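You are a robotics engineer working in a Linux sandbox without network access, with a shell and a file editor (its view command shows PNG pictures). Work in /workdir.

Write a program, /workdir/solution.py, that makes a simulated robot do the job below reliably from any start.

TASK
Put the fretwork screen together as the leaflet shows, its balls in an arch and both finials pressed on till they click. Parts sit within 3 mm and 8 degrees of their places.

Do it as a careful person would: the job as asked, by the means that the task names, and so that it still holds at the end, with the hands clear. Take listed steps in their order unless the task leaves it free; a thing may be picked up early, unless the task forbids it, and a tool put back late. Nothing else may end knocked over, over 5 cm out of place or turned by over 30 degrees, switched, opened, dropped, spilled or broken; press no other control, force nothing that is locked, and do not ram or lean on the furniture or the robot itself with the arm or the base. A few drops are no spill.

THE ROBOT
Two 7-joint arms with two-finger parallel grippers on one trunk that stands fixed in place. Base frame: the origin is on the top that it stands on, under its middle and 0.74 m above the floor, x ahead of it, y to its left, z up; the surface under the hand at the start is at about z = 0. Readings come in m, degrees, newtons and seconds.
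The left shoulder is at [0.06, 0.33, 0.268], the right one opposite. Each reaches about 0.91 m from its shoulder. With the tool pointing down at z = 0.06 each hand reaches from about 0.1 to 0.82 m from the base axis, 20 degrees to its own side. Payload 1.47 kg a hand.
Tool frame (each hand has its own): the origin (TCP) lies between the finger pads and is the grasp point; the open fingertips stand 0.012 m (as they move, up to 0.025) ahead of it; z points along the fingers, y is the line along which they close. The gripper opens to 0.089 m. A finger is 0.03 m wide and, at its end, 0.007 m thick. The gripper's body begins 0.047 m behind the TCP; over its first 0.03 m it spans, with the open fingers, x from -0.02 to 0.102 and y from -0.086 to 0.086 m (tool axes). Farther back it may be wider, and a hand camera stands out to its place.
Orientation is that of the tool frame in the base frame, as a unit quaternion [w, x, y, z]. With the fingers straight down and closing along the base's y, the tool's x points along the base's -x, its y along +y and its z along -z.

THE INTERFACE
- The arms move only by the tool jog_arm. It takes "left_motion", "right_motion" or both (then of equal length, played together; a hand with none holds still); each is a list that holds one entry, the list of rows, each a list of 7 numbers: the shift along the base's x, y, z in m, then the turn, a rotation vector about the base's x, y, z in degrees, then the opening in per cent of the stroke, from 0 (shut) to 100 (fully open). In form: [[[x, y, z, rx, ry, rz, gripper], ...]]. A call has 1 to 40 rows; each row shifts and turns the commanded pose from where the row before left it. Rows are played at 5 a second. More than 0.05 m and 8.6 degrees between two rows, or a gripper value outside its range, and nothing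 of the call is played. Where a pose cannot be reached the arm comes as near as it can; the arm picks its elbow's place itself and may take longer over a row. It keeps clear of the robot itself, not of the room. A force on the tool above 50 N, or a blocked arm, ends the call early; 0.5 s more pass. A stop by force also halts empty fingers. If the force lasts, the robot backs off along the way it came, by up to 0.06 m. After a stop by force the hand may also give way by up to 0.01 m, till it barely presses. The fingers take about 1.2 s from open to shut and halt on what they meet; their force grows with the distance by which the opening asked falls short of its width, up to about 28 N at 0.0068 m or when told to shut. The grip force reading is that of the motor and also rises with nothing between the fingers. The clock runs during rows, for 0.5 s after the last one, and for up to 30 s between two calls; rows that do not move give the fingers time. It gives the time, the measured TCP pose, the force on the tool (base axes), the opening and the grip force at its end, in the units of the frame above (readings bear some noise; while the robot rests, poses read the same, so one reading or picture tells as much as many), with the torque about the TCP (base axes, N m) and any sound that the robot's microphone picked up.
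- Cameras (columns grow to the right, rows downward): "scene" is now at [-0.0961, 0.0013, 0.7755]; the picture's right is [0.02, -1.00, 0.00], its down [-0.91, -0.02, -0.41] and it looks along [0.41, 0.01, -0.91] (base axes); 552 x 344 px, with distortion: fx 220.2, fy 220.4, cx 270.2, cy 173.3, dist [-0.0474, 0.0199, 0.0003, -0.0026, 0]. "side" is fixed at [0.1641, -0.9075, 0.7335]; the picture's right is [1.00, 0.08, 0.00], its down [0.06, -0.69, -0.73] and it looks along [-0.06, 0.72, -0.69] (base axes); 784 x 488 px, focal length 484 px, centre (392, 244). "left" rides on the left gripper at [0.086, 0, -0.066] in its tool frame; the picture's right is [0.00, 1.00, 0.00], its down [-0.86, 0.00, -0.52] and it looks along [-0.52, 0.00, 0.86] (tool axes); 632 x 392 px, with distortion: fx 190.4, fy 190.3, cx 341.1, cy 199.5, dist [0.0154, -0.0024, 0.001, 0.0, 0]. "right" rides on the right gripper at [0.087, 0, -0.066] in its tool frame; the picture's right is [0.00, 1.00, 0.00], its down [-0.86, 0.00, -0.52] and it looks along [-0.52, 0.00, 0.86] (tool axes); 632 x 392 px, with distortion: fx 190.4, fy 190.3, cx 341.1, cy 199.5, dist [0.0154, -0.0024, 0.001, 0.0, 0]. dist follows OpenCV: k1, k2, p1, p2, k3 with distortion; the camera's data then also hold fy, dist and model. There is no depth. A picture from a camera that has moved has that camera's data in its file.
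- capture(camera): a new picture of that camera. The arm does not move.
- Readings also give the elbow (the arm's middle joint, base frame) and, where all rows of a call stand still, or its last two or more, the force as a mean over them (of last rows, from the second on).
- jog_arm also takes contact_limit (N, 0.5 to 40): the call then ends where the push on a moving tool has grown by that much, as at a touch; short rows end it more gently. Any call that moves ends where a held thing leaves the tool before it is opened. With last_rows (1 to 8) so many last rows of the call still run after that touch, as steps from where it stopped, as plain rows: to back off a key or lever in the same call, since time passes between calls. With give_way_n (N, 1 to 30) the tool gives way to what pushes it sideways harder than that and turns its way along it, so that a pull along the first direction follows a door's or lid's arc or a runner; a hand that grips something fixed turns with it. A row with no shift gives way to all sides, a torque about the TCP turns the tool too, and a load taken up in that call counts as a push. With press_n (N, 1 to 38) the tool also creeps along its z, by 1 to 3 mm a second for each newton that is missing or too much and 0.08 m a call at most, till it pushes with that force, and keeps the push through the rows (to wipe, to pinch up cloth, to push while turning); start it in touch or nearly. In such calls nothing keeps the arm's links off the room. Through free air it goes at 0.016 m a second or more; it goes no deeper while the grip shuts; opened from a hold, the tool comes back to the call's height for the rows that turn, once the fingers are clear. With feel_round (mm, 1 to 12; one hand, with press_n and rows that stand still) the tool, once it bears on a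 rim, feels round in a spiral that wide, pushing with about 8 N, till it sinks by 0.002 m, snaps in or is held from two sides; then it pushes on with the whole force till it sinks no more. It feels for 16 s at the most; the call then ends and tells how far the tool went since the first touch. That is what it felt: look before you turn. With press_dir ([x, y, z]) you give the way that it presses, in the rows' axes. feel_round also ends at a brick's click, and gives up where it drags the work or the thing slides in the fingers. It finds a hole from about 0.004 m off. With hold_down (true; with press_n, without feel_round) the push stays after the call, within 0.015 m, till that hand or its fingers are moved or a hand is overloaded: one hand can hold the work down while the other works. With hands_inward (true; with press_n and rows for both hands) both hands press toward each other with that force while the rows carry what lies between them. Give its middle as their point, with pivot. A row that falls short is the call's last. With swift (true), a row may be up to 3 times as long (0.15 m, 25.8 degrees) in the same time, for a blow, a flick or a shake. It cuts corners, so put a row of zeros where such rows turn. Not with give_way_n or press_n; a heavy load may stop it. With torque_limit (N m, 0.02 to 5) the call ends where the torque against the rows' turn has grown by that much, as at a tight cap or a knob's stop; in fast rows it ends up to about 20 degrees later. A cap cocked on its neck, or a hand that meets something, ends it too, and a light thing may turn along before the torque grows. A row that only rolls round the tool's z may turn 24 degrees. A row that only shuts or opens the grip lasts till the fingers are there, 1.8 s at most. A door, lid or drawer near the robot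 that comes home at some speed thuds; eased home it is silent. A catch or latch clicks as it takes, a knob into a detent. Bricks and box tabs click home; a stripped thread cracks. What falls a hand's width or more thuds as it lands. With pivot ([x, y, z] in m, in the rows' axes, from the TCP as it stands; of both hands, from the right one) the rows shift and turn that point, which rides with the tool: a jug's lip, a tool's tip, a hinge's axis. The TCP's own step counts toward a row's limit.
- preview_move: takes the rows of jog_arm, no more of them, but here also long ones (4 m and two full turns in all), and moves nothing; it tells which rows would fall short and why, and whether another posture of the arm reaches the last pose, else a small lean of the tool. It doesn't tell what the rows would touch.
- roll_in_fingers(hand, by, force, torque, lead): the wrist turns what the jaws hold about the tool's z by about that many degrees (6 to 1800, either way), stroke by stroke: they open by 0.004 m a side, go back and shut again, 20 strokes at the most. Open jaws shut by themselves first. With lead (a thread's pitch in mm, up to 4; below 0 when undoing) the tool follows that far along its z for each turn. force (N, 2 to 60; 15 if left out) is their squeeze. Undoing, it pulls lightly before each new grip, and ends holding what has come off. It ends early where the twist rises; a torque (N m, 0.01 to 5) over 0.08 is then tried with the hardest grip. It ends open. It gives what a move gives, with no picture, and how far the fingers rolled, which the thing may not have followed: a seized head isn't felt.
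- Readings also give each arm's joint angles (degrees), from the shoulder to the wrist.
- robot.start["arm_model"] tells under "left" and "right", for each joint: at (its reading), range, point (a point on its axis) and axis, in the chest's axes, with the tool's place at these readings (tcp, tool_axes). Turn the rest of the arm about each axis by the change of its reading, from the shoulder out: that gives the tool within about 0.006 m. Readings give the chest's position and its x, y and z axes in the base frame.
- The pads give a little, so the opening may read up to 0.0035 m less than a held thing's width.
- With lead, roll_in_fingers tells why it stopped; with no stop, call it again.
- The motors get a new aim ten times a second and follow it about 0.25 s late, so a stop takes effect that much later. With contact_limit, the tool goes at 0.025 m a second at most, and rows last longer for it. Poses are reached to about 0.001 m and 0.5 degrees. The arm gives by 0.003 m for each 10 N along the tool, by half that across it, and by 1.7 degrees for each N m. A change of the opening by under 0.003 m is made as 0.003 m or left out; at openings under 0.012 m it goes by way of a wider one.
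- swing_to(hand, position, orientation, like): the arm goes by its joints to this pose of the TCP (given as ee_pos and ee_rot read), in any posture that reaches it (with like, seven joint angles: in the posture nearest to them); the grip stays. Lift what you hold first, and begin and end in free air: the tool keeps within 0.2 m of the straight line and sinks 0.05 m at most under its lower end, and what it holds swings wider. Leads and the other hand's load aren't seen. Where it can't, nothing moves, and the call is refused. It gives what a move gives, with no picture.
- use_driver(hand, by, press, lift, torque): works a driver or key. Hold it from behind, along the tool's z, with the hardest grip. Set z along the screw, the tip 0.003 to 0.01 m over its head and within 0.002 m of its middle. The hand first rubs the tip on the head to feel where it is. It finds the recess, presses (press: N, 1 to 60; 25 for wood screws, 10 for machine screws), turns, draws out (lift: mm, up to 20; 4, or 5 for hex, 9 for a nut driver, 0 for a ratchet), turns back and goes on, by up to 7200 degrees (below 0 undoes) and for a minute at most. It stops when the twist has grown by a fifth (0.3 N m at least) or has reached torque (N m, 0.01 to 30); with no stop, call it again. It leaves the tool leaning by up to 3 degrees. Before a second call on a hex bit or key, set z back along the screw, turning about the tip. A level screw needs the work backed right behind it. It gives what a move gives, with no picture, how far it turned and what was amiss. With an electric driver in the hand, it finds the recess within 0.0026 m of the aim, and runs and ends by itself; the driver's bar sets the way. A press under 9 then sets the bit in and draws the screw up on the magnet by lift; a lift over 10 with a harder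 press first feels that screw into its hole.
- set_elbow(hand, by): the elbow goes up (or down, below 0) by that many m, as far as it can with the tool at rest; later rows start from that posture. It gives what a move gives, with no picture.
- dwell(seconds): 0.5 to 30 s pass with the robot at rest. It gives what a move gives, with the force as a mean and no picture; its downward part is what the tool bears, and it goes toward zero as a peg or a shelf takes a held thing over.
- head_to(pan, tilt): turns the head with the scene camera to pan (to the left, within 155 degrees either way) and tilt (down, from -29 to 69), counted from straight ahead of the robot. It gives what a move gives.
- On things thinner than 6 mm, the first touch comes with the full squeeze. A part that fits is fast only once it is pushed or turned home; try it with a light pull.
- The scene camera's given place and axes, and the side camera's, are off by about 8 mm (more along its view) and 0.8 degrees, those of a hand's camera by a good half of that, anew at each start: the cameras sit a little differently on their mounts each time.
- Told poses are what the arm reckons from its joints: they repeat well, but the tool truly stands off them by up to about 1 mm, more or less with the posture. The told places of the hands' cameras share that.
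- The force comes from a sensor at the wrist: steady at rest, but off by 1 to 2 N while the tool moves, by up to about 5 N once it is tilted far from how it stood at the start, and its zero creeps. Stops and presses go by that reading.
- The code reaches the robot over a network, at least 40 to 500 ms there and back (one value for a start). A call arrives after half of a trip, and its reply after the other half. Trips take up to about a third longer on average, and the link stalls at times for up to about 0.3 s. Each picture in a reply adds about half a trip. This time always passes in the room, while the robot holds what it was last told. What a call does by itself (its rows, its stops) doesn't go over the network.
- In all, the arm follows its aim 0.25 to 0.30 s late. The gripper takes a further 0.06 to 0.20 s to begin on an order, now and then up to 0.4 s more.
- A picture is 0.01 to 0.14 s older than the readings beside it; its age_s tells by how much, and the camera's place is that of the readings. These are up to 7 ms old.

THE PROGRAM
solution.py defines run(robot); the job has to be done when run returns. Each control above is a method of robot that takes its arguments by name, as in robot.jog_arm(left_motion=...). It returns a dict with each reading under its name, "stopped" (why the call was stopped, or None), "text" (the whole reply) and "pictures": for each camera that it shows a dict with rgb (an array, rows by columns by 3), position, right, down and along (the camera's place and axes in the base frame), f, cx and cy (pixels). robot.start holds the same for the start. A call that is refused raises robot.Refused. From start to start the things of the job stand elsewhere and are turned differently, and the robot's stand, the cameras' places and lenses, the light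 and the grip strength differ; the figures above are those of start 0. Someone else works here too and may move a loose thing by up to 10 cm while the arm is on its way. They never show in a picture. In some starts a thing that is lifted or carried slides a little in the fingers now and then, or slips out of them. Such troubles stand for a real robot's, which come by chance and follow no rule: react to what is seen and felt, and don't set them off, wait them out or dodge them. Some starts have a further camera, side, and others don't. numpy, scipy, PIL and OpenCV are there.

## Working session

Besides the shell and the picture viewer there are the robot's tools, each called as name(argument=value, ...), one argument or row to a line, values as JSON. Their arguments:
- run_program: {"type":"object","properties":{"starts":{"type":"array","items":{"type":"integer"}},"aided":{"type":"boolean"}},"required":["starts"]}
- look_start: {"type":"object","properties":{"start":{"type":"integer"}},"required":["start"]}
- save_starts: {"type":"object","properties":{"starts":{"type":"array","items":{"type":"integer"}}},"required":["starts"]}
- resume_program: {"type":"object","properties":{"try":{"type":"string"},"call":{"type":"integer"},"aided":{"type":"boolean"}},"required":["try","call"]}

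Start 0 reads:
clock: 0.0
left_ee_pos: [0.4051, 0.2243, 0.2725]
left_ee_rot: [0.001, 0.0, 1.0, 0.0]
left_wrist_force: [0.0, 0.0, 0.0]
left_torque: [0.0, 0.0, 0.0]
left_finger_gap: 0.0887
left_grasp_force: 0.0
left_joint angles: [81.4, -39.8, -50.1, 130.1, -30.0, 79.6, -135.2]
left_elbow: [0.076, 0.4961, 0.5149]
right_ee_pos: [0.4439, -0.1315, 0.292]
right_ee_rot: [-0.001, 0.001, 1.0, -0.001]
right_wrist_force: [0.0, 0.0, 0.0]
right_torque: [0.0, 0.0, 0.0]
right_finger_gap: 0.0887
right_grasp_force: 0.0
right_joint angles: [57.4, -10.2, -27.7, 116.0, -4.9, 73.2, -148.4]
right_elbow: [0.0769, -0.3478, 0.5649]
chest position: [0.0, -0.0001, 0.268]
chest axes: [[1.0, -0.0004, 0.0], [0.0004, 1.0, 0.0], [0.0, 0.0, 1.0]]
head pan, tilt: [1.1, 65.9]
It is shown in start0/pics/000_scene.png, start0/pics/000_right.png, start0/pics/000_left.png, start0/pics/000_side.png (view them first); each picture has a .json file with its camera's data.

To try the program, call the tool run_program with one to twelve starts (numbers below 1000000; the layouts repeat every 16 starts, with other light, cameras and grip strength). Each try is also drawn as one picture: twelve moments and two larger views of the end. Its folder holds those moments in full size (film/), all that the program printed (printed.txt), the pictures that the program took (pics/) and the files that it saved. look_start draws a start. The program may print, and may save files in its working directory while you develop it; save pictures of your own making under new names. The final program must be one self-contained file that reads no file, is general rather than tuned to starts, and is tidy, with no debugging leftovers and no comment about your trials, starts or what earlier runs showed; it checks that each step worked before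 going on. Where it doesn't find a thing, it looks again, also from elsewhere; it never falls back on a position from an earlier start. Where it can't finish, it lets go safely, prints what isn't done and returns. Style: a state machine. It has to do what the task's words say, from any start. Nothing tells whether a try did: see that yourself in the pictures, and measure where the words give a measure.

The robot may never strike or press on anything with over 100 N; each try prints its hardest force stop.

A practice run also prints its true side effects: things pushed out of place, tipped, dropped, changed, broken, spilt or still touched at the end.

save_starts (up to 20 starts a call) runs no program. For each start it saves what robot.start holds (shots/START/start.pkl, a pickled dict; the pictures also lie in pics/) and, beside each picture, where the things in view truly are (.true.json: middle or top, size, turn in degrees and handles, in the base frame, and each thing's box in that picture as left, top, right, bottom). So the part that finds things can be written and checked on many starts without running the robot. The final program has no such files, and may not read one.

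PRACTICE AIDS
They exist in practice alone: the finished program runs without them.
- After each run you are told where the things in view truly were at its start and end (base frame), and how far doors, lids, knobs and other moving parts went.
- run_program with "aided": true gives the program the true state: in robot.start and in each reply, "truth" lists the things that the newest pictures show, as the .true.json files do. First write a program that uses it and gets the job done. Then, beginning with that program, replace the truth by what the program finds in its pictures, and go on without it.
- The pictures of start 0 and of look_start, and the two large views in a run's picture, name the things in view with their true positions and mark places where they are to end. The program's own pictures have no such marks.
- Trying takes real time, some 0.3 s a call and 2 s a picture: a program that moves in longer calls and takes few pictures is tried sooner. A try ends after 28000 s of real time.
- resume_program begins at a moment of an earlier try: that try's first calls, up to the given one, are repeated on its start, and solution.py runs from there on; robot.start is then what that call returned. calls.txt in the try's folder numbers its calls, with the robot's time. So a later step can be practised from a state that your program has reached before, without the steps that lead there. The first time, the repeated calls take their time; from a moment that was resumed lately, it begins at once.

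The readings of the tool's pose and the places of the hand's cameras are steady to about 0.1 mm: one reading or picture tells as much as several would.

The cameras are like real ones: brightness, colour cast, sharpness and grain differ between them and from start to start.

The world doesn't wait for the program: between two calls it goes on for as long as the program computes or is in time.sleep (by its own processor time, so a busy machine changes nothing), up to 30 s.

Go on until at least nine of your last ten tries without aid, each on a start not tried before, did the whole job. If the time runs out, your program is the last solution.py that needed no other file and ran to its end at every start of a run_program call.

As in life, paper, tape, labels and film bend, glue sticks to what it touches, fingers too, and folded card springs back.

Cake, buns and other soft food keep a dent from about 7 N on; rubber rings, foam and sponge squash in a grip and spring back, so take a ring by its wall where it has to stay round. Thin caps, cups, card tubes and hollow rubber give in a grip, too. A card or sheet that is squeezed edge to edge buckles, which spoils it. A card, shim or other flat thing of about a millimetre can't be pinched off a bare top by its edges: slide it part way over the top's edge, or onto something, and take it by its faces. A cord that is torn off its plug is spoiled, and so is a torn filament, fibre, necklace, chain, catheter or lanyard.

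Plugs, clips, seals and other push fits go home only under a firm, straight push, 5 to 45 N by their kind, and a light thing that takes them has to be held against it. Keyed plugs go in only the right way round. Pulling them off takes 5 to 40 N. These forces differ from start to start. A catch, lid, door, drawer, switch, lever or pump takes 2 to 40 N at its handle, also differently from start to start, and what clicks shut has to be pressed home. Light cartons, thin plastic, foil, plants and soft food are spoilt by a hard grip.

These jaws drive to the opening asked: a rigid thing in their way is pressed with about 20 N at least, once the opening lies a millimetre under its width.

```bash
cd /workdir; ls -laR . | head -60; for f in start0/pics/*.json; do echo $f; cat $f; echo; done; nproc; free -g; python3 -V
```

```text
.:
total 16
drwxr-xr-x  4 agent agent 4096 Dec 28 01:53 .
drwxr-xr-x 22 root  root  4096 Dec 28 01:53 ..
drwxr-xr-x  2 agent agent 4096 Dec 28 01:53 pics
drwxr-xr-x  3 agent agent 4096 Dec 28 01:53 start0

./pics:
total 8
drwxr-xr-x 2 agent agent 4096 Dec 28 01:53 .
drwxr-xr-x 4 agent agent 4096 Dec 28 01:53 ..

./start0:
total 12
drwxr-xr-x 3 agent agent 4096 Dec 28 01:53 .
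drwxr-xr-x 4 agent agent 4096 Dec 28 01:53 ..
drwxr-xr-x 2 agent agent 4096 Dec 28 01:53 pics

./start0/pics:
total 1472
drwxr-xr-x 2 agent agent   4096 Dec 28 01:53 .
drwxr-xr-x 3 agent agent   4096 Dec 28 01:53 ..
-rw-r--r-- 1 agent agent    265 Jan  1  1970 000_left.json
-rw-r--r-- 1 agent agent 279580 Jan  1  1970 000_left.png
-rw-r--r-- 1 agent agent    266 Jan  1  1970 000_right.json
-rw-r--r-- 1 agent agent 379975 Jan  1  1970 000_right.png
-rw-r--r-- 1 agent agent    278 Jan  1  1970 000_scene.json
-rw-r--r-- 1 agent agent 261251 Jan  1  1970 000_scene.png
-rw-r--r-- 1 agent agent    197 Jan  1  1970 000_side.json
-rw-r--r-- 1 agent agent 556934 Jan  1  1970 000_side.png
start0/pics/000_left.json
{"position": [0.3197, 0.2246, 0.339], "right": [0.001, 1.0, 0.0006], "down": [0.8545, -0.0012, 0.5193], "along": [0.5193, -0.0, -0.8545], "f": 190.4, "cx": 341.1, "cy": 199.5, "fy": 190.3, "dist": [0.0154, -0.0024, 0.001, 0.0, 0], "model": "radial", "age_s": 0.074}
start0/pics/000_right.json
{"position": [0.3568, -0.1305, 0.3591], "right": [0.0027, 1.0, -0.0008], "down": [0.856, -0.002, 0.517], "along": [0.517, -0.0021, -0.856], "f": 190.4, "cx": 341.1, "cy": 199.5, "fy": 190.3, "dist": [0.0154, -0.0024, 0.001, 0.0, 0], "model": "radial", "age_s": 0.09}
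start0/pics/000_scene.json
{"position": [-0.0961, 0.0013, 0.7755], "right": [0.0194, -0.9998, 0.0], "down": [-0.9125, -0.0177, -0.4088], "along": [0.4087, 0.0079, -0.9126], "f": 220.2, "cx": 270.2, "cy": 173.3, "fy": 220.4, "dist": [-0.0474, 0.0199, 0.0003, -0.0026, 0], "model": "radial", "age_s": 0.088}
start0/pics/000_side.json
{"position": [0.1641, -0.9075, 0.7335], "right": [0.9964, 0.0842, 0.0], "down": [0.058, -0.6858, -0.7255], "along": [-0.0611, 0.7229, -0.6882], "f": 484.1, "cx": 392.0, "cy": 244.0, "age_s": 0.081}
2
               total        used        free      shared  buff/cache   available
Mem:               3           0           3           0           0           3
Swap:              0           0           0
Python 3.13.15
```

View /workdir/start0/pics/000_scene.png

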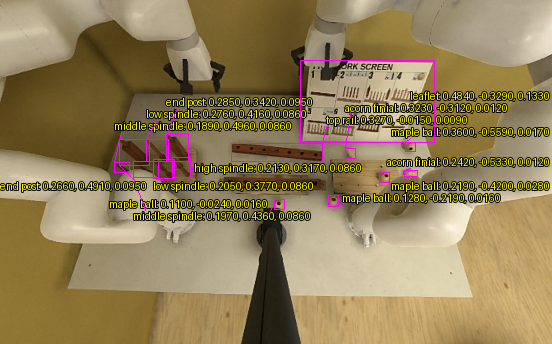

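View /workdir/start0/pics/000_right.png

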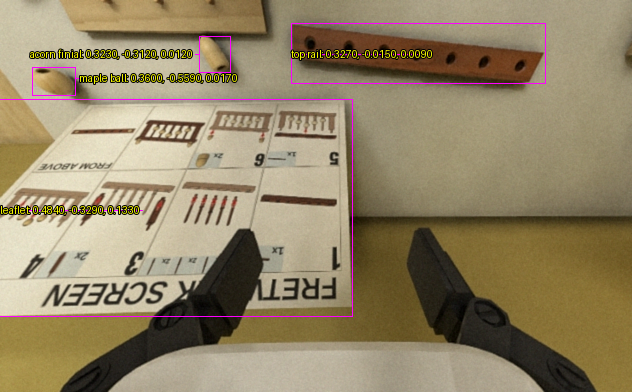

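View /workdir/start0/pics/000_left.png

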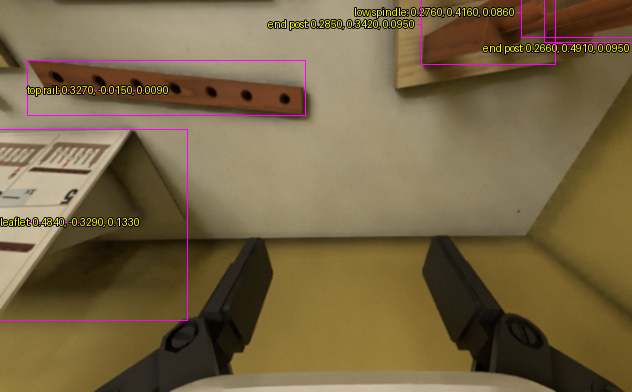

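View /workdir/start0/pics/000_side.png

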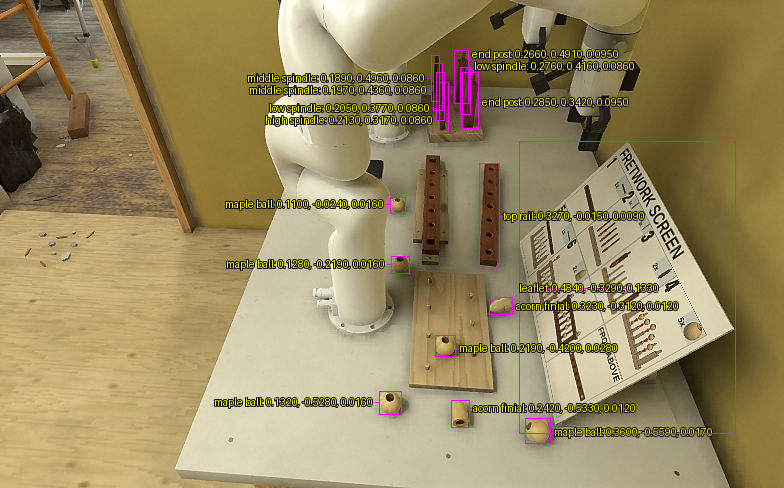

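save_starts(
  starts=[0,1,2,3,4,5,6,7,8,9,10,11,12,13,14,15],
)

```text
shots/0: start.pkl, pics/000_scene.true.json, pics/000_right.true.json, pics/000_left.true.json, pics/000_side.true.json
shots/1: start.pkl, pics/000_scene.true.json, pics/000_right.true.json, pics/000_left.true.json, pics/000_side.true.json
shots/2: start.pkl, pics/000_scene.true.json, pics/000_right.true.json, pics/000_left.true.json, pics/000_side.true.json
shots/3: start.pkl, pics/000_scene.true.json, pics/000_right.true.json, pics/000_left.true.json, pics/000_side.true.json
shots/4: start.pkl, pics/000_scene.true.json, pics/000_right.true.json, pics/000_left.true.json, pics/000_side.true.json
shots/5: start.pkl, pics/000_scene.true.json, pics/000_right.true.json, pics/000_left.true.json, pics/000_side.true.json
shots/6: start.pkl, pics/000_scene.true.json, pics/000_right.true.json, pics/000_left.true.json, pics/000_side.true.json
shots/7: start.pkl, pics/000_scene.true.json, pics/000_right.true.json, pics/000_left.true.json, pics/000_side.true.json
shots/8: start.pkl, pics/000_scene.true.json, pics/000_right.true.json, pics/000_left.true.json, pics/000_side.true.json
shots/9: start.pkl, pics/000_scene.true.json, pics/000_right.true.json, pics/000_left.true.json, pics/000_side.true.json
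shots/10: start.pkl, pics/000_scene.true.json, pics/000_right.true.json, pics/000_left.true.json, pics/000_side.true.json
shots/11: start.pkl, pics/000_scene.true.json, pics/000_right.true.json, pics/000_left.true.json, pics/000_side.true.json
shots/12: start.pkl, pics/000_scene.true.json, pics/000_right.true.json, pics/000_left.true.json, pics/000_side.true.json
shots/13: start.pkl, pics/000_scene.true.json, pics/000_right.true.json, pics/000_left.true.json, pics/000_side.true.json
shots/14: start.pkl, pics/000_scene.true.json, pics/000_right.true.json, pics/000_left.true.json, pics/000_side.true.json
shots/15: start.pkl, pics/000_scene.true.json, pics/000_right.true.json, pics/000_left.true.json, pics/000_side.true.json
```

```bash
cd /workdir; ls shots/0 shots/0/pics; for f in shots/0/pics/*.true.json; do echo $f; cat $f; echo; done; python3 -c "
import pickle
d=pickle.load(open('shots/0/start.pkl','rb'))
for k,v in d.items():
    if k=='pictures':
        for c,p in v.items(): print(c,{a:(b.shape if hasattr(b,'shape') else b) for a,b in p.items()})
    else: print(k,':',v)
"; pip list 2>/dev/null
```

```text
shots/0:
pics
start.pkl

shots/0/pics:
000_left.json
000_left.png
000_left.true.json
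000_right.json
000_right.png
000_right.true.json
000_scene.json
000_scene.png
000_scene.true.json
000_side.json
000_side.png
000_side.true.json
shots/0/pics/000_left.true.json
{"time_s": 0.0, "things": [{"name": "low spindle", "centre": [0.205, 0.377, 0.086], "size": [0.02, 0.02, 0.157], "yaw": -82.0, "tilt": 0, "foot_top_z": [0.007, 0.164]}, {"name": "maple ball", "centre": [0.11, -0.024, 0.016], "size": [0.035, 0.035, 0.032], "yaw": -161.0, "tilt": 0, "foot_top_z": [0.0, 0.032]}, {"name": "middle spindle", "centre": [0.189, 0.496, 0.086], "size": [0.02, 0.02, 0.157], "yaw": -82.0, "tilt": 0, "foot_top_z": [0.007, 0.164]}, {"name": "maple ball", "centre": [0.128, -0.219, 0.016], "size": [0.035, 0.035, 0.032], "yaw": -135.0, "tilt": 0, "foot_top_z": [0.0, 0.032]}, {"name": "high spindle", "centre": [0.213, 0.317, 0.086], "size": [0.02, 0.02, 0.157], "yaw": -82.0, "tilt": 0, "foot_top_z": [0.007, 0.164]}, {"name": "maple ball", "centre": [0.219, -0.42, 0.028], "size": [0.035, 0.035, 0.032], "yaw": -123.0, "tilt": 0, "foot_top_z": [0.012, 0.044]}, {"name": "middle spindle", "centre": [0.197, 0.436, 0.086], "size": [0.02, 0.02, 0.157], "yaw": -82.0, "tilt": 0, "foot_top_z": [0.007, 0.164]}, {"name": "maple ball", "centre": [0.36, -0.559, 0.017], "size": [0.035, 0.035, 0.032], "yaw": -100.0, "tilt": 65, "foot_top_z": [-0.008, 0.043]}, {"name": "low spindle", "centre": [0.276, 0.416, 0.086], "size": [0.02, 0.02, 0.157], "yaw": -82.0, "tilt": 0, "foot_top_z": [0.007, 0.164], "box": [521, -11, 652, 37]}, {"name": "maple ball", "centre": [0.132, -0.528, 0.016], "size": [0.035, 0.035, 0.032], "yaw": 92.0, "tilt": 0, "foot_top_z": [0.0, 0.032]}, {"name": "end post", "centre": [0.266, 0.491, 0.095], "size": [0.028, 0.028, 0.176], "yaw": -82.0, "tilt": 0, "foot_top_z": [0.007, 0.183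], "box": [544, -11, 685, 42]}, {"name": "end post", "centre": [0.285, 0.342, 0.095], "size": [0.028, 0.028, 0.176], "yaw": -82.0, "tilt": 0, "foot_top_z": [0.007, 0.183], "box": [421, -10, 555, 64]}, {"name": "top rail", "centre": [0.327, -0.015, 0.009], "size": [0.36, 0.036, 0.018], "yaw": 85.0, "tilt": 0, "foot_top_z": [0.0, 0.018], "box": [27, 60, 305, 115]}, {"name": "acorn finial", "centre": [0.242, -0.533, 0.012], "size": [0.026, 0.026, 0.04], "yaw": 28.0, "tilt": 96, "foot_top_z": [-0.005, 0.03]}, {"name": "acorn finial", "centre": [0.323, -0.312, 0.012], "size": [0.026, 0.026, 0.04], "yaw": 139.0, "tilt": 96, "foot_top_z": [-0.005, 0.03]}, {"name": "leaflet", "centre": [0.484, -0.329, 0.133], "size": [0.42, 0.193, 0.265], "yaw": -89.0, "tilt": 0, "foot_top_z": [0.0, 0.265], "box": [-4, 129, 187, 320]}]}
shots/0/pics/000_right.true.json
{"time_s": 0.0, "things": [{"name": "low spindle", "centre": [0.205, 0.377, 0.086], "size": [0.02, 0.02, 0.157], "yaw": -82.0, "tilt": 0, "foot_top_z": [0.007, 0.164]}, {"name": "maple ball", "centre": [0.11, -0.024, 0.016], "size": [0.035, 0.035, 0.032], "yaw": -161.0, "tilt": 0, "foot_top_z": [0.0, 0.032]}, {"name": "middle spindle", "centre": [0.189, 0.496, 0.086], "size": [0.02, 0.02, 0.157], "yaw": -82.0, "tilt": 0, "foot_top_z": [0.007, 0.164]}, {"name": "maple ball", "centre": [0.128, -0.219, 0.016], "size": [0.035, 0.035, 0.032], "yaw": -135.0, "tilt": 0, "foot_top_z": [0.0, 0.032]}, {"name": "high spindle", "centre": [0.213, 0.317, 0.086], "size": [0.02, 0.02, 0.157], "yaw": -82.0, "tilt": 0, "foot_top_z": [0.007, 0.164]}, {"name": "maple ball", "centre": [0.219, -0.42, 0.028], "size": [0.035, 0.035, 0.032], "yaw": -123.0, "tilt": 0, "foot_top_z": [0.012, 0.044]}, {"name": "middle spindle", "centre": [0.197, 0.436, 0.086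], "size": [0.02, 0.02, 0.157], "yaw": -82.0, "tilt": 0, "foot_top_z": [0.007, 0.164]}, {"name": "maple ball", "centre": [0.36, -0.559, 0.017], "size": [0.035, 0.035, 0.032], "yaw": -100.0, "tilt": 65, "foot_top_z": [-0.008, 0.043], "box": [32, 67, 75, 95]}, {"name": "low spindle", "centre": [0.276, 0.416, 0.086], "size": [0.02, 0.02, 0.157], "yaw": -82.0, "tilt": 0, "foot_top_z": [0.007, 0.164]}, {"name": "maple ball", "centre": [0.132, -0.528, 0.016], "size": [0.035, 0.035, 0.032], "yaw": 92.0, "tilt": 0, "foot_top_z": [0.0, 0.032]}, {"name": "end post", "centre": [0.266, 0.491, 0.095], "size": [0.028, 0.028, 0.176], "yaw": -82.0, "tilt": 0, "foot_top_z": [0.007, 0.183]}, {"name": "end post", "centre": [0.285, 0.342, 0.095], "size": [0.028, 0.028, 0.176], "yaw": -82.0, "tilt": 0, "foot_top_z": [0.007, 0.183]}, {"name": "top rail", "centre": [0.327, -0.015, 0.009], "size": [0.36, 0.036, 0.018], "yaw": 85.0, "tilt": 0, "foot_top_z": [0.0, 0.018], "box": [291, 23, 545, 83]}, {"name": "acorn finial", "centre": [0.242, -0.533, 0.012], "size": [0.026, 0.026, 0.04], "yaw": 28.0, "tilt": 96, "foot_top_z": [-0.005, 0.03]}, {"name": "acorn finial", "centre": [0.323, -0.312, 0.012], "size": [0.026, 0.026, 0.04], "yaw": 139.0, "tilt": 96, "foot_top_z": [-0.005, 0.03], "box": [199, 36, 230, 72]}, {"name": "leaflet", "centre": [0.484, -0.329, 0.133], "size": [0.42, 0.193, 0.265], "yaw": -89.0, "tilt": 0, "foot_top_z": [0.0, 0.265], "box": [-4, 99, 352, 316]}]}
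shots/0/pics/000_scene.true.json
{"time_s": 0.0, "things": [{"name": "low spindle", "centre": [0.205, 0.377, 0.086], "size": [0.02, 0.02, 0.157], "yaw": -82.0, "tilt": 0, "foot_top_z": [0.007, 0.164], "box": [153, 159, 174, 178]}, {"name": "maple ball", "centre": [0.11, -0.024, 0.016], "size": [0.035, 0.035, 0.032], "yaw": -161.0, "tilt": 0, "foot_top_z": [0.0, 0.032], "box": [274, 199, 284, 209]}, {"name": "middle spindle", "centre": [0.189, 0.496, 0.086], "size": [0.02, 0.02, 0.157], "yaw": -82.0, "tilt": 0, "foot_top_z": [0.007, 0.164], "box": [114, 162, 129, 172]}, {"name": "maple ball", "centre": [0.128, -0.219, 0.016], "size": [0.035, 0.035, 0.032], "yaw": -135.0, "tilt": 0, "foot_top_z": [0.0, 0.032], "box": [328, 195, 338, 206]}, {"name": "high spindle", "centre": [0.213, 0.317, 0.086], "size": [0.02, 0.02, 0.157], "yaw": -82.0, "tilt": 0, "foot_top_z": [0.007, 0.164], "box": [172, 157, 190, 177]}, {"name": "maple ball", "centre": [0.219, -0.42, 0.028], "size": [0.035, 0.035, 0.032], "yaw": -123.0, "tilt": 0, "foot_top_z": [0.012, 0.044], "box": [379, 172, 389, 182]}, {"name": "middle spindle", "centre": [0.197, 0.436, 0.086], "size": [0.02, 0.02, 0.157], "yaw": -82.0, "tilt": 0, "foot_top_z": [0.007, 0.164], "box": [133, 161, 158, 177]}, {"name": "maple ball", "centre": [0.36, -0.559, 0.017], "size": [0.035, 0.035, 0.032], "yaw": -100.0, "tilt": 65, "foot_top_z": [-0.008, 0.043], "box": [405, 142, 415, 151]}, {"name": "low spindle", "centre": [0.276, 0.416, 0.086], "size": [0.02, 0.02, 0.157], "yaw": -82.0, "tilt": 0, "foot_top_z": [0.007, 0.164], "box": [146, 139, 168, 161]}, {"name": "maple ball", "centre": [0.132, -0.528, 0.016], "size": [0.035, 0.035, 0.032], "yaw": 92.0, "tilt": 0, "foot_top_z": [0.0, 0.032]}, {"name": "end post", "centre": [0.266, 0.491, 0.095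], "size": [0.028, 0.028, 0.176], "yaw": -82.0, "tilt": 0, "foot_top_z": [0.007, 0.183], "box": [119, 139, 149, 165]}, {"name": "end post", "centre": [0.285, 0.342, 0.095], "size": [0.028, 0.028, 0.176], "yaw": -82.0, "tilt": 0, "foot_top_z": [0.007, 0.183], "box": [166, 134, 188, 161]}, {"name": "top rail", "centre": [0.327, -0.015, 0.009], "size": [0.36, 0.036, 0.018], "yaw": 85.0, "tilt": 0, "foot_top_z": [0.0, 0.018], "box": [231, 143, 322, 161]}, {"name": "acorn finial", "centre": [0.242, -0.533, 0.012], "size": [0.026, 0.026, 0.04], "yaw": 28.0, "tilt": 96, "foot_top_z": [-0.005, 0.03], "box": [404, 170, 417, 176]}, {"name": "acorn finial", "centre": [0.323, -0.312, 0.012], "size": [0.026, 0.026, 0.04], "yaw": 139.0, "tilt": 96, "foot_top_z": [-0.005, 0.03], "box": [345, 148, 355, 158]}, {"name": "leaflet", "centre": [0.484, -0.329, 0.133], "size": [0.42, 0.193, 0.265], "yaw": -89.0, "tilt": 0, "foot_top_z": [0.0, 0.265], "box": [300, 60, 434, 142]}]}
shots/0/pics/000_side.true.json
{"time_s": 0.0, "things": [{"name": "low spindle", "centre": [0.205, 0.377, 0.086], "size": [0.02, 0.02, 0.157], "yaw": -82.0, "tilt": 0, "foot_top_z": [0.007, 0.164], "box": [436, 72, 444, 120]}, {"name": "maple ball", "centre": [0.11, -0.024, 0.016], "size": [0.035, 0.035, 0.032], "yaw": -161.0, "tilt": 0, "foot_top_z": [0.0, 0.032], "box": [390, 197, 405, 213]}, {"name": "middle spindle", "centre": [0.189, 0.496, 0.086], "size": [0.02, 0.02, 0.157], "yaw": -82.0, "tilt": 0, "foot_top_z": [0.007, 0.164], "box": [431, 55, 439, 101]}, {"name": "maple ball", "centre": [0.128, -0.219, 0.016], "size": [0.035, 0.035, 0.032], "yaw": -135.0, "tilt": 0, "foot_top_z": [0.0, 0.032], "box": [391, 256, 409, 273]}, {"name": "high spindle", "centre": [0.213, 0.317, 0.086], "size": [0.02, 0.02, 0.157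], "yaw": -82.0, "tilt": 0, "foot_top_z": [0.007, 0.164], "box": [439, 82, 448, 131]}, {"name": "maple ball", "centre": [0.219, -0.42, 0.028], "size": [0.035, 0.035, 0.032], "yaw": -123.0, "tilt": 0, "foot_top_z": [0.012, 0.044], "box": [435, 335, 455, 356]}, {"name": "middle spindle", "centre": [0.197, 0.436, 0.086], "size": [0.02, 0.02, 0.157], "yaw": -82.0, "tilt": 0, "foot_top_z": [0.007, 0.164], "box": [433, 63, 442, 110]}, {"name": "maple ball", "centre": [0.36, -0.559, 0.017], "size": [0.035, 0.035, 0.032], "yaw": -100.0, "tilt": 65, "foot_top_z": [-0.008, 0.043], "box": [525, 418, 550, 443]}, {"name": "low spindle", "centre": [0.276, 0.416, 0.086], "size": [0.02, 0.02, 0.157], "yaw": -82.0, "tilt": 0, "foot_top_z": [0.007, 0.164], "box": [460, 67, 470, 114]}, {"name": "maple ball", "centre": [0.132, -0.528, 0.016], "size": [0.035, 0.035, 0.032], "yaw": 92.0, "tilt": 0, "foot_top_z": [0.0, 0.032], "box": [379, 391, 401, 414]}, {"name": "end post", "centre": [0.266, 0.491, 0.095], "size": [0.028, 0.028, 0.176], "yaw": -82.0, "tilt": 0, "foot_top_z": [0.007, 0.183], "box": [454, 50, 468, 103]}, {"name": "end post", "centre": [0.285, 0.342, 0.095], "size": [0.028, 0.028, 0.176], "yaw": -82.0, "tilt": 0, "foot_top_z": [0.007, 0.183], "box": [462, 72, 478, 128]}, {"name": "top rail", "centre": [0.327, -0.015, 0.009], "size": [0.36, 0.036, 0.018], "yaw": 85.0, "tilt": 0, "foot_top_z": [0.0, 0.018], "box": [479, 163, 499, 267]}, {"name": "acorn finial", "centre": [0.242, -0.533, 0.012], "size": [0.026, 0.026, 0.04], "yaw": 28.0, "tilt": 96, "foot_top_z": [-0.005, 0.03], "box": [451, 400, 469, 427]}, {"name": "acorn finial", "centre": [0.323, -0.312, 0.012], "size": [0.026, 0.026, 0.04], "yaw": 139.0, "tilt": 96, "foot_top_z": [-0.005, 0.03], "box": [489, 297, 512, 314]},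 {"name": "leaflet", "centre": [0.484, -0.329, 0.133], "size": [0.42, 0.193, 0.265], "yaw": -89.0, "tilt": 0, "foot_top_z": [0.0, 0.265], "box": [519, 141, 735, 433]}]}
stopped : None
text : clock: 0.0
left_ee_pos: [0.4051, 0.2243, 0.2725]
left_ee_rot: [0.001, 0.0, 1.0, 0.0]
left_wrist_force: [0.0, 0.0, 0.0]
left_torque: [0.0, 0.0, 0.0]
left_finger_gap: 0.0887
left_grasp_force: 0.0
left_joint angles: [81.4, -39.8, -50.1, 130.1, -30.0, 79.6, -135.2]
left_elbow: [0.076, 0.4961, 0.5149]
right_ee_pos: [0.4439, -0.1315, 0.292]
right_ee_rot: [-0.001, 0.001, 1.0, -0.001]
right_wrist_force: [0.0, 0.0, 0.0]
right_torque: [0.0, 0.0, 0.0]
right_finger_gap: 0.0887
right_grasp_force: 0.0
right_joint angles: [57.4, -10.2, -27.7, 116.0, -4.9, 73.2, -148.4]
right_elbow: [0.0769, -0.3478, 0.5649]
chest position: [0.0, -0.0001, 0.268]
chest axes: [[1.0, -0.0004, 0.0], [0.0004, 1.0, 0.0], [0.0, 0.0, 1.0]]
head pan, tilt: [1.1, 65.9]
clock : 0.0
left_ee_pos : [0.4051, 0.2243, 0.2725]
left_ee_rot : [0.001, 0.0, 1.0, 0.0]
left_wrist_force : [0.0, 0.0, 0.0]
left_torque : [0.0, 0.0, 0.0]
left_finger_gap : 0.0887
left_grasp_force : 0.0
left_joint angles : [81.4, -39.8, -50.1, 130.1, -30.0, 79.6, -135.2]
left_elbow : [0.076, 0.4961, 0.5149]
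right_ee_pos : [0.4439, -0.1315, 0.292]
right_ee_rot : [-0.001, 0.001, 1.0, -0.001]
right_wrist_force : [0.0, 0.0, 0.0]
right_torque : [0.0, 0.0, 0.0]
right_finger_gap : 0.0887
right_grasp_force : 0.0
right_joint angles : [57.4, -10.2, -27.7, 116.0, -4.9, 73.2, -148.4]
right_elbow : [0.0769, -0.3478, 0.5649]
chest position : [0.0, -0.0001, 0.268]
chest axes : [[1.0, -0.0004, 0.0], [0.0004, 1.0, 0.0], [0.0, 0.0, 1.0]]
head pan, tilt : [1.1, 65.9]
scene {'position': (3,), 'right': (3,), 'down': (3,), 'along': (3,), 'f': 220.2, 'cx': 270.2, 'cy': 173.3, 'fy': 220.4, 'dist': (5,), 'model': 'radial', 'age_s': 0.088, 'rgb': (344, 552, 3)}
right {'position': (3,), 'right': (3,), 'down': (3,), 'along': (3,), 'f': 190.4, 'cx': 341.1, 'cy': 199.5, 'fy': 190.3, 'dist': (5,), 'model': 'radial', 'age_s': 0.09, 'rgb': (392, 632, 3)}
left {'position': (3,), 'right': (3,), 'down': (3,), 'along': (3,), 'f': 190.4, 'cx': 341.1, 'cy': 199.5, 'fy': 190.3, 'dist': (5,), 'model': 'radial', 'age_s': 0.074, 'rgb': (392, 632, 3)}
side {'position': (3,), 'right': (3,), 'down': (3,), 'along': (3,), 'f': 484.1, 'cx': 392.0, 'cy': 244.0, 'age_s': 0.081, 'rgb': (488, 784, 3)}
arm_model : {'left': {'at': [81.37, -39.79, -50.06, 130.07, -30.01, 79.58, -135.22], 'range': [[-175.0, 175.0], [-116.0, 118.0], [-175.0, 175.0], [-3.0, 181.0], [-175.0, 175.0], [-95.0, 178.0], [-175.0, 175.0]], 'point': [[0.06, 0.33, 0.0], [0.06, 0.33, 0.0], [0.0319, 0.5154, 0.2252], [0.0755, 0.4958, 0.2467], [0.3506, 0.2776, 0.2511], [0.3506, 0.2776, 0.2511], [0.4047, 0.2241, 0.1541]], 'axis': [[0.0, 0.0, -1.0], [0.9887, 0.1501, 0.0], [0.096, -0.6327, -0.7684], [0.5463, 0.6788, -0.4907], [-0.6986, 0.6924, 0.1802], [0.7042, 0.71, 0.0015], [-0.0015, -0.0006, 1.0]], 'slides': [False, False, False, False, False, False, False], 'tcp':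 [0.405, 0.2242, 0.0043], 'tool_axes': [[-1.0, -0.0003, -0.0015], [-0.0003, 1.0, 0.0006], [0.0015, 0.0006, -1.0]]}, 'right': {'at': [57.39, -10.18, -27.68, 115.98, -4.94, 73.2, -148.4], 'range': [[-175.0, 175.0], [-116.0, 118.0], [-175.0, 175.0], [-3.0, 181.0], [-175.0, 175.0], [-95.0, 178.0], [-175.0, 175.0]], 'point': [[0.06, -0.33, 0.0], [0.06, -0.33, 0.0], [0.0321, -0.3736, 0.2884], [0.0773, -0.3482, 0.2966], [0.3793, -0.1709, 0.2711], [0.3793, -0.1709, 0.2711], [0.444, -0.1312, 0.174]], 'axis': [[0.0, 0.0, 1.0], [-0.8424, 0.5389, 0.0], [-0.0953, -0.1489, 0.9842], [-0.4996, 0.8624, 0.0821], [0.8158, 0.5002, -0.2904], [-0.5228, 0.8525, -0.0003], [-0.001, -0.0009, -1.0]], 'slides': [False, False, False, False, False, False, False], 'tcp': [0.4438, -0.1314, 0.0242], 'tool_axes': [[-1.0, 0.0013, 0.001], [0.0013, 1.0, -0.0009], [-0.001, -0.0009, -1.0]]}}
```

```bash
cd /workdir; python3 -c "
import numpy, scipy, cv2, PIL
print(numpy.__version__, scipy.__version__, cv2.__version__, PIL.__version__)
"; python3 -c "import matplotlib" ; python3 -c "import torch"; python3 -c "import sklearn"; python3 -c "import mujoco"; which gcc g++ cc
mkdir -p tmp; python3 -c "
import cv2
im=cv2.imread('shots/0/pics/000_side.png')
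cv2.imwrite('tmp/a.png',cv2.resize(im[20:470,360:760],None,fx=3,fy=3,interpolation=cv2.INTER_CUBIC))
im=cv2.imread('shots/0/pics/000_right.png')
cv2.imwrite('tmp/b.png',cv2.rotate(cv2.resize(im[80:330,0:370],None,fx=4,fy=4,interpolation=cv2.INTER_CUBIC),cv2.ROTATE_180))
im=cv2.imread('shots/0/pics/000_scene.png')
cv2.imwrite('tmp/c.png',cv2.resize(im[40:260,80:480],None,fx=4,fy=4,interpolation=cv2.INTER_CUBIC))
"
```

```text
2.3.5 1.16.1 4.12.0 12.3.0Traceback (most recent call last):
  File "<string>", line 1, in <module>
    import matplotlib
ModuleNotFoundError: No module named 'matplotlib'
Traceback (most recent call last):
  File "<string>", line 1, in <module>
    import torch
ModuleNotFoundError: No module named 'torch'
Traceback (most recent call last):
  File "<string>", line 1, in <module>
    import sklearn
ModuleNotFoundError: No module named 'sklearn'
which: no gcc in (/usr/local/sbin:/usr/local/bin:/usr/sbin:/usr/bin:/sbin:/bin)
which: no g++ in (/usr/local/sbin:/usr/local/bin:/usr/sbin:/usr/bin:/sbin:/bin)
which: no cc in (/usr/local/sbin:/usr/local/bin:/usr/sbin:/usr/bin:/sbin:/bin)
```

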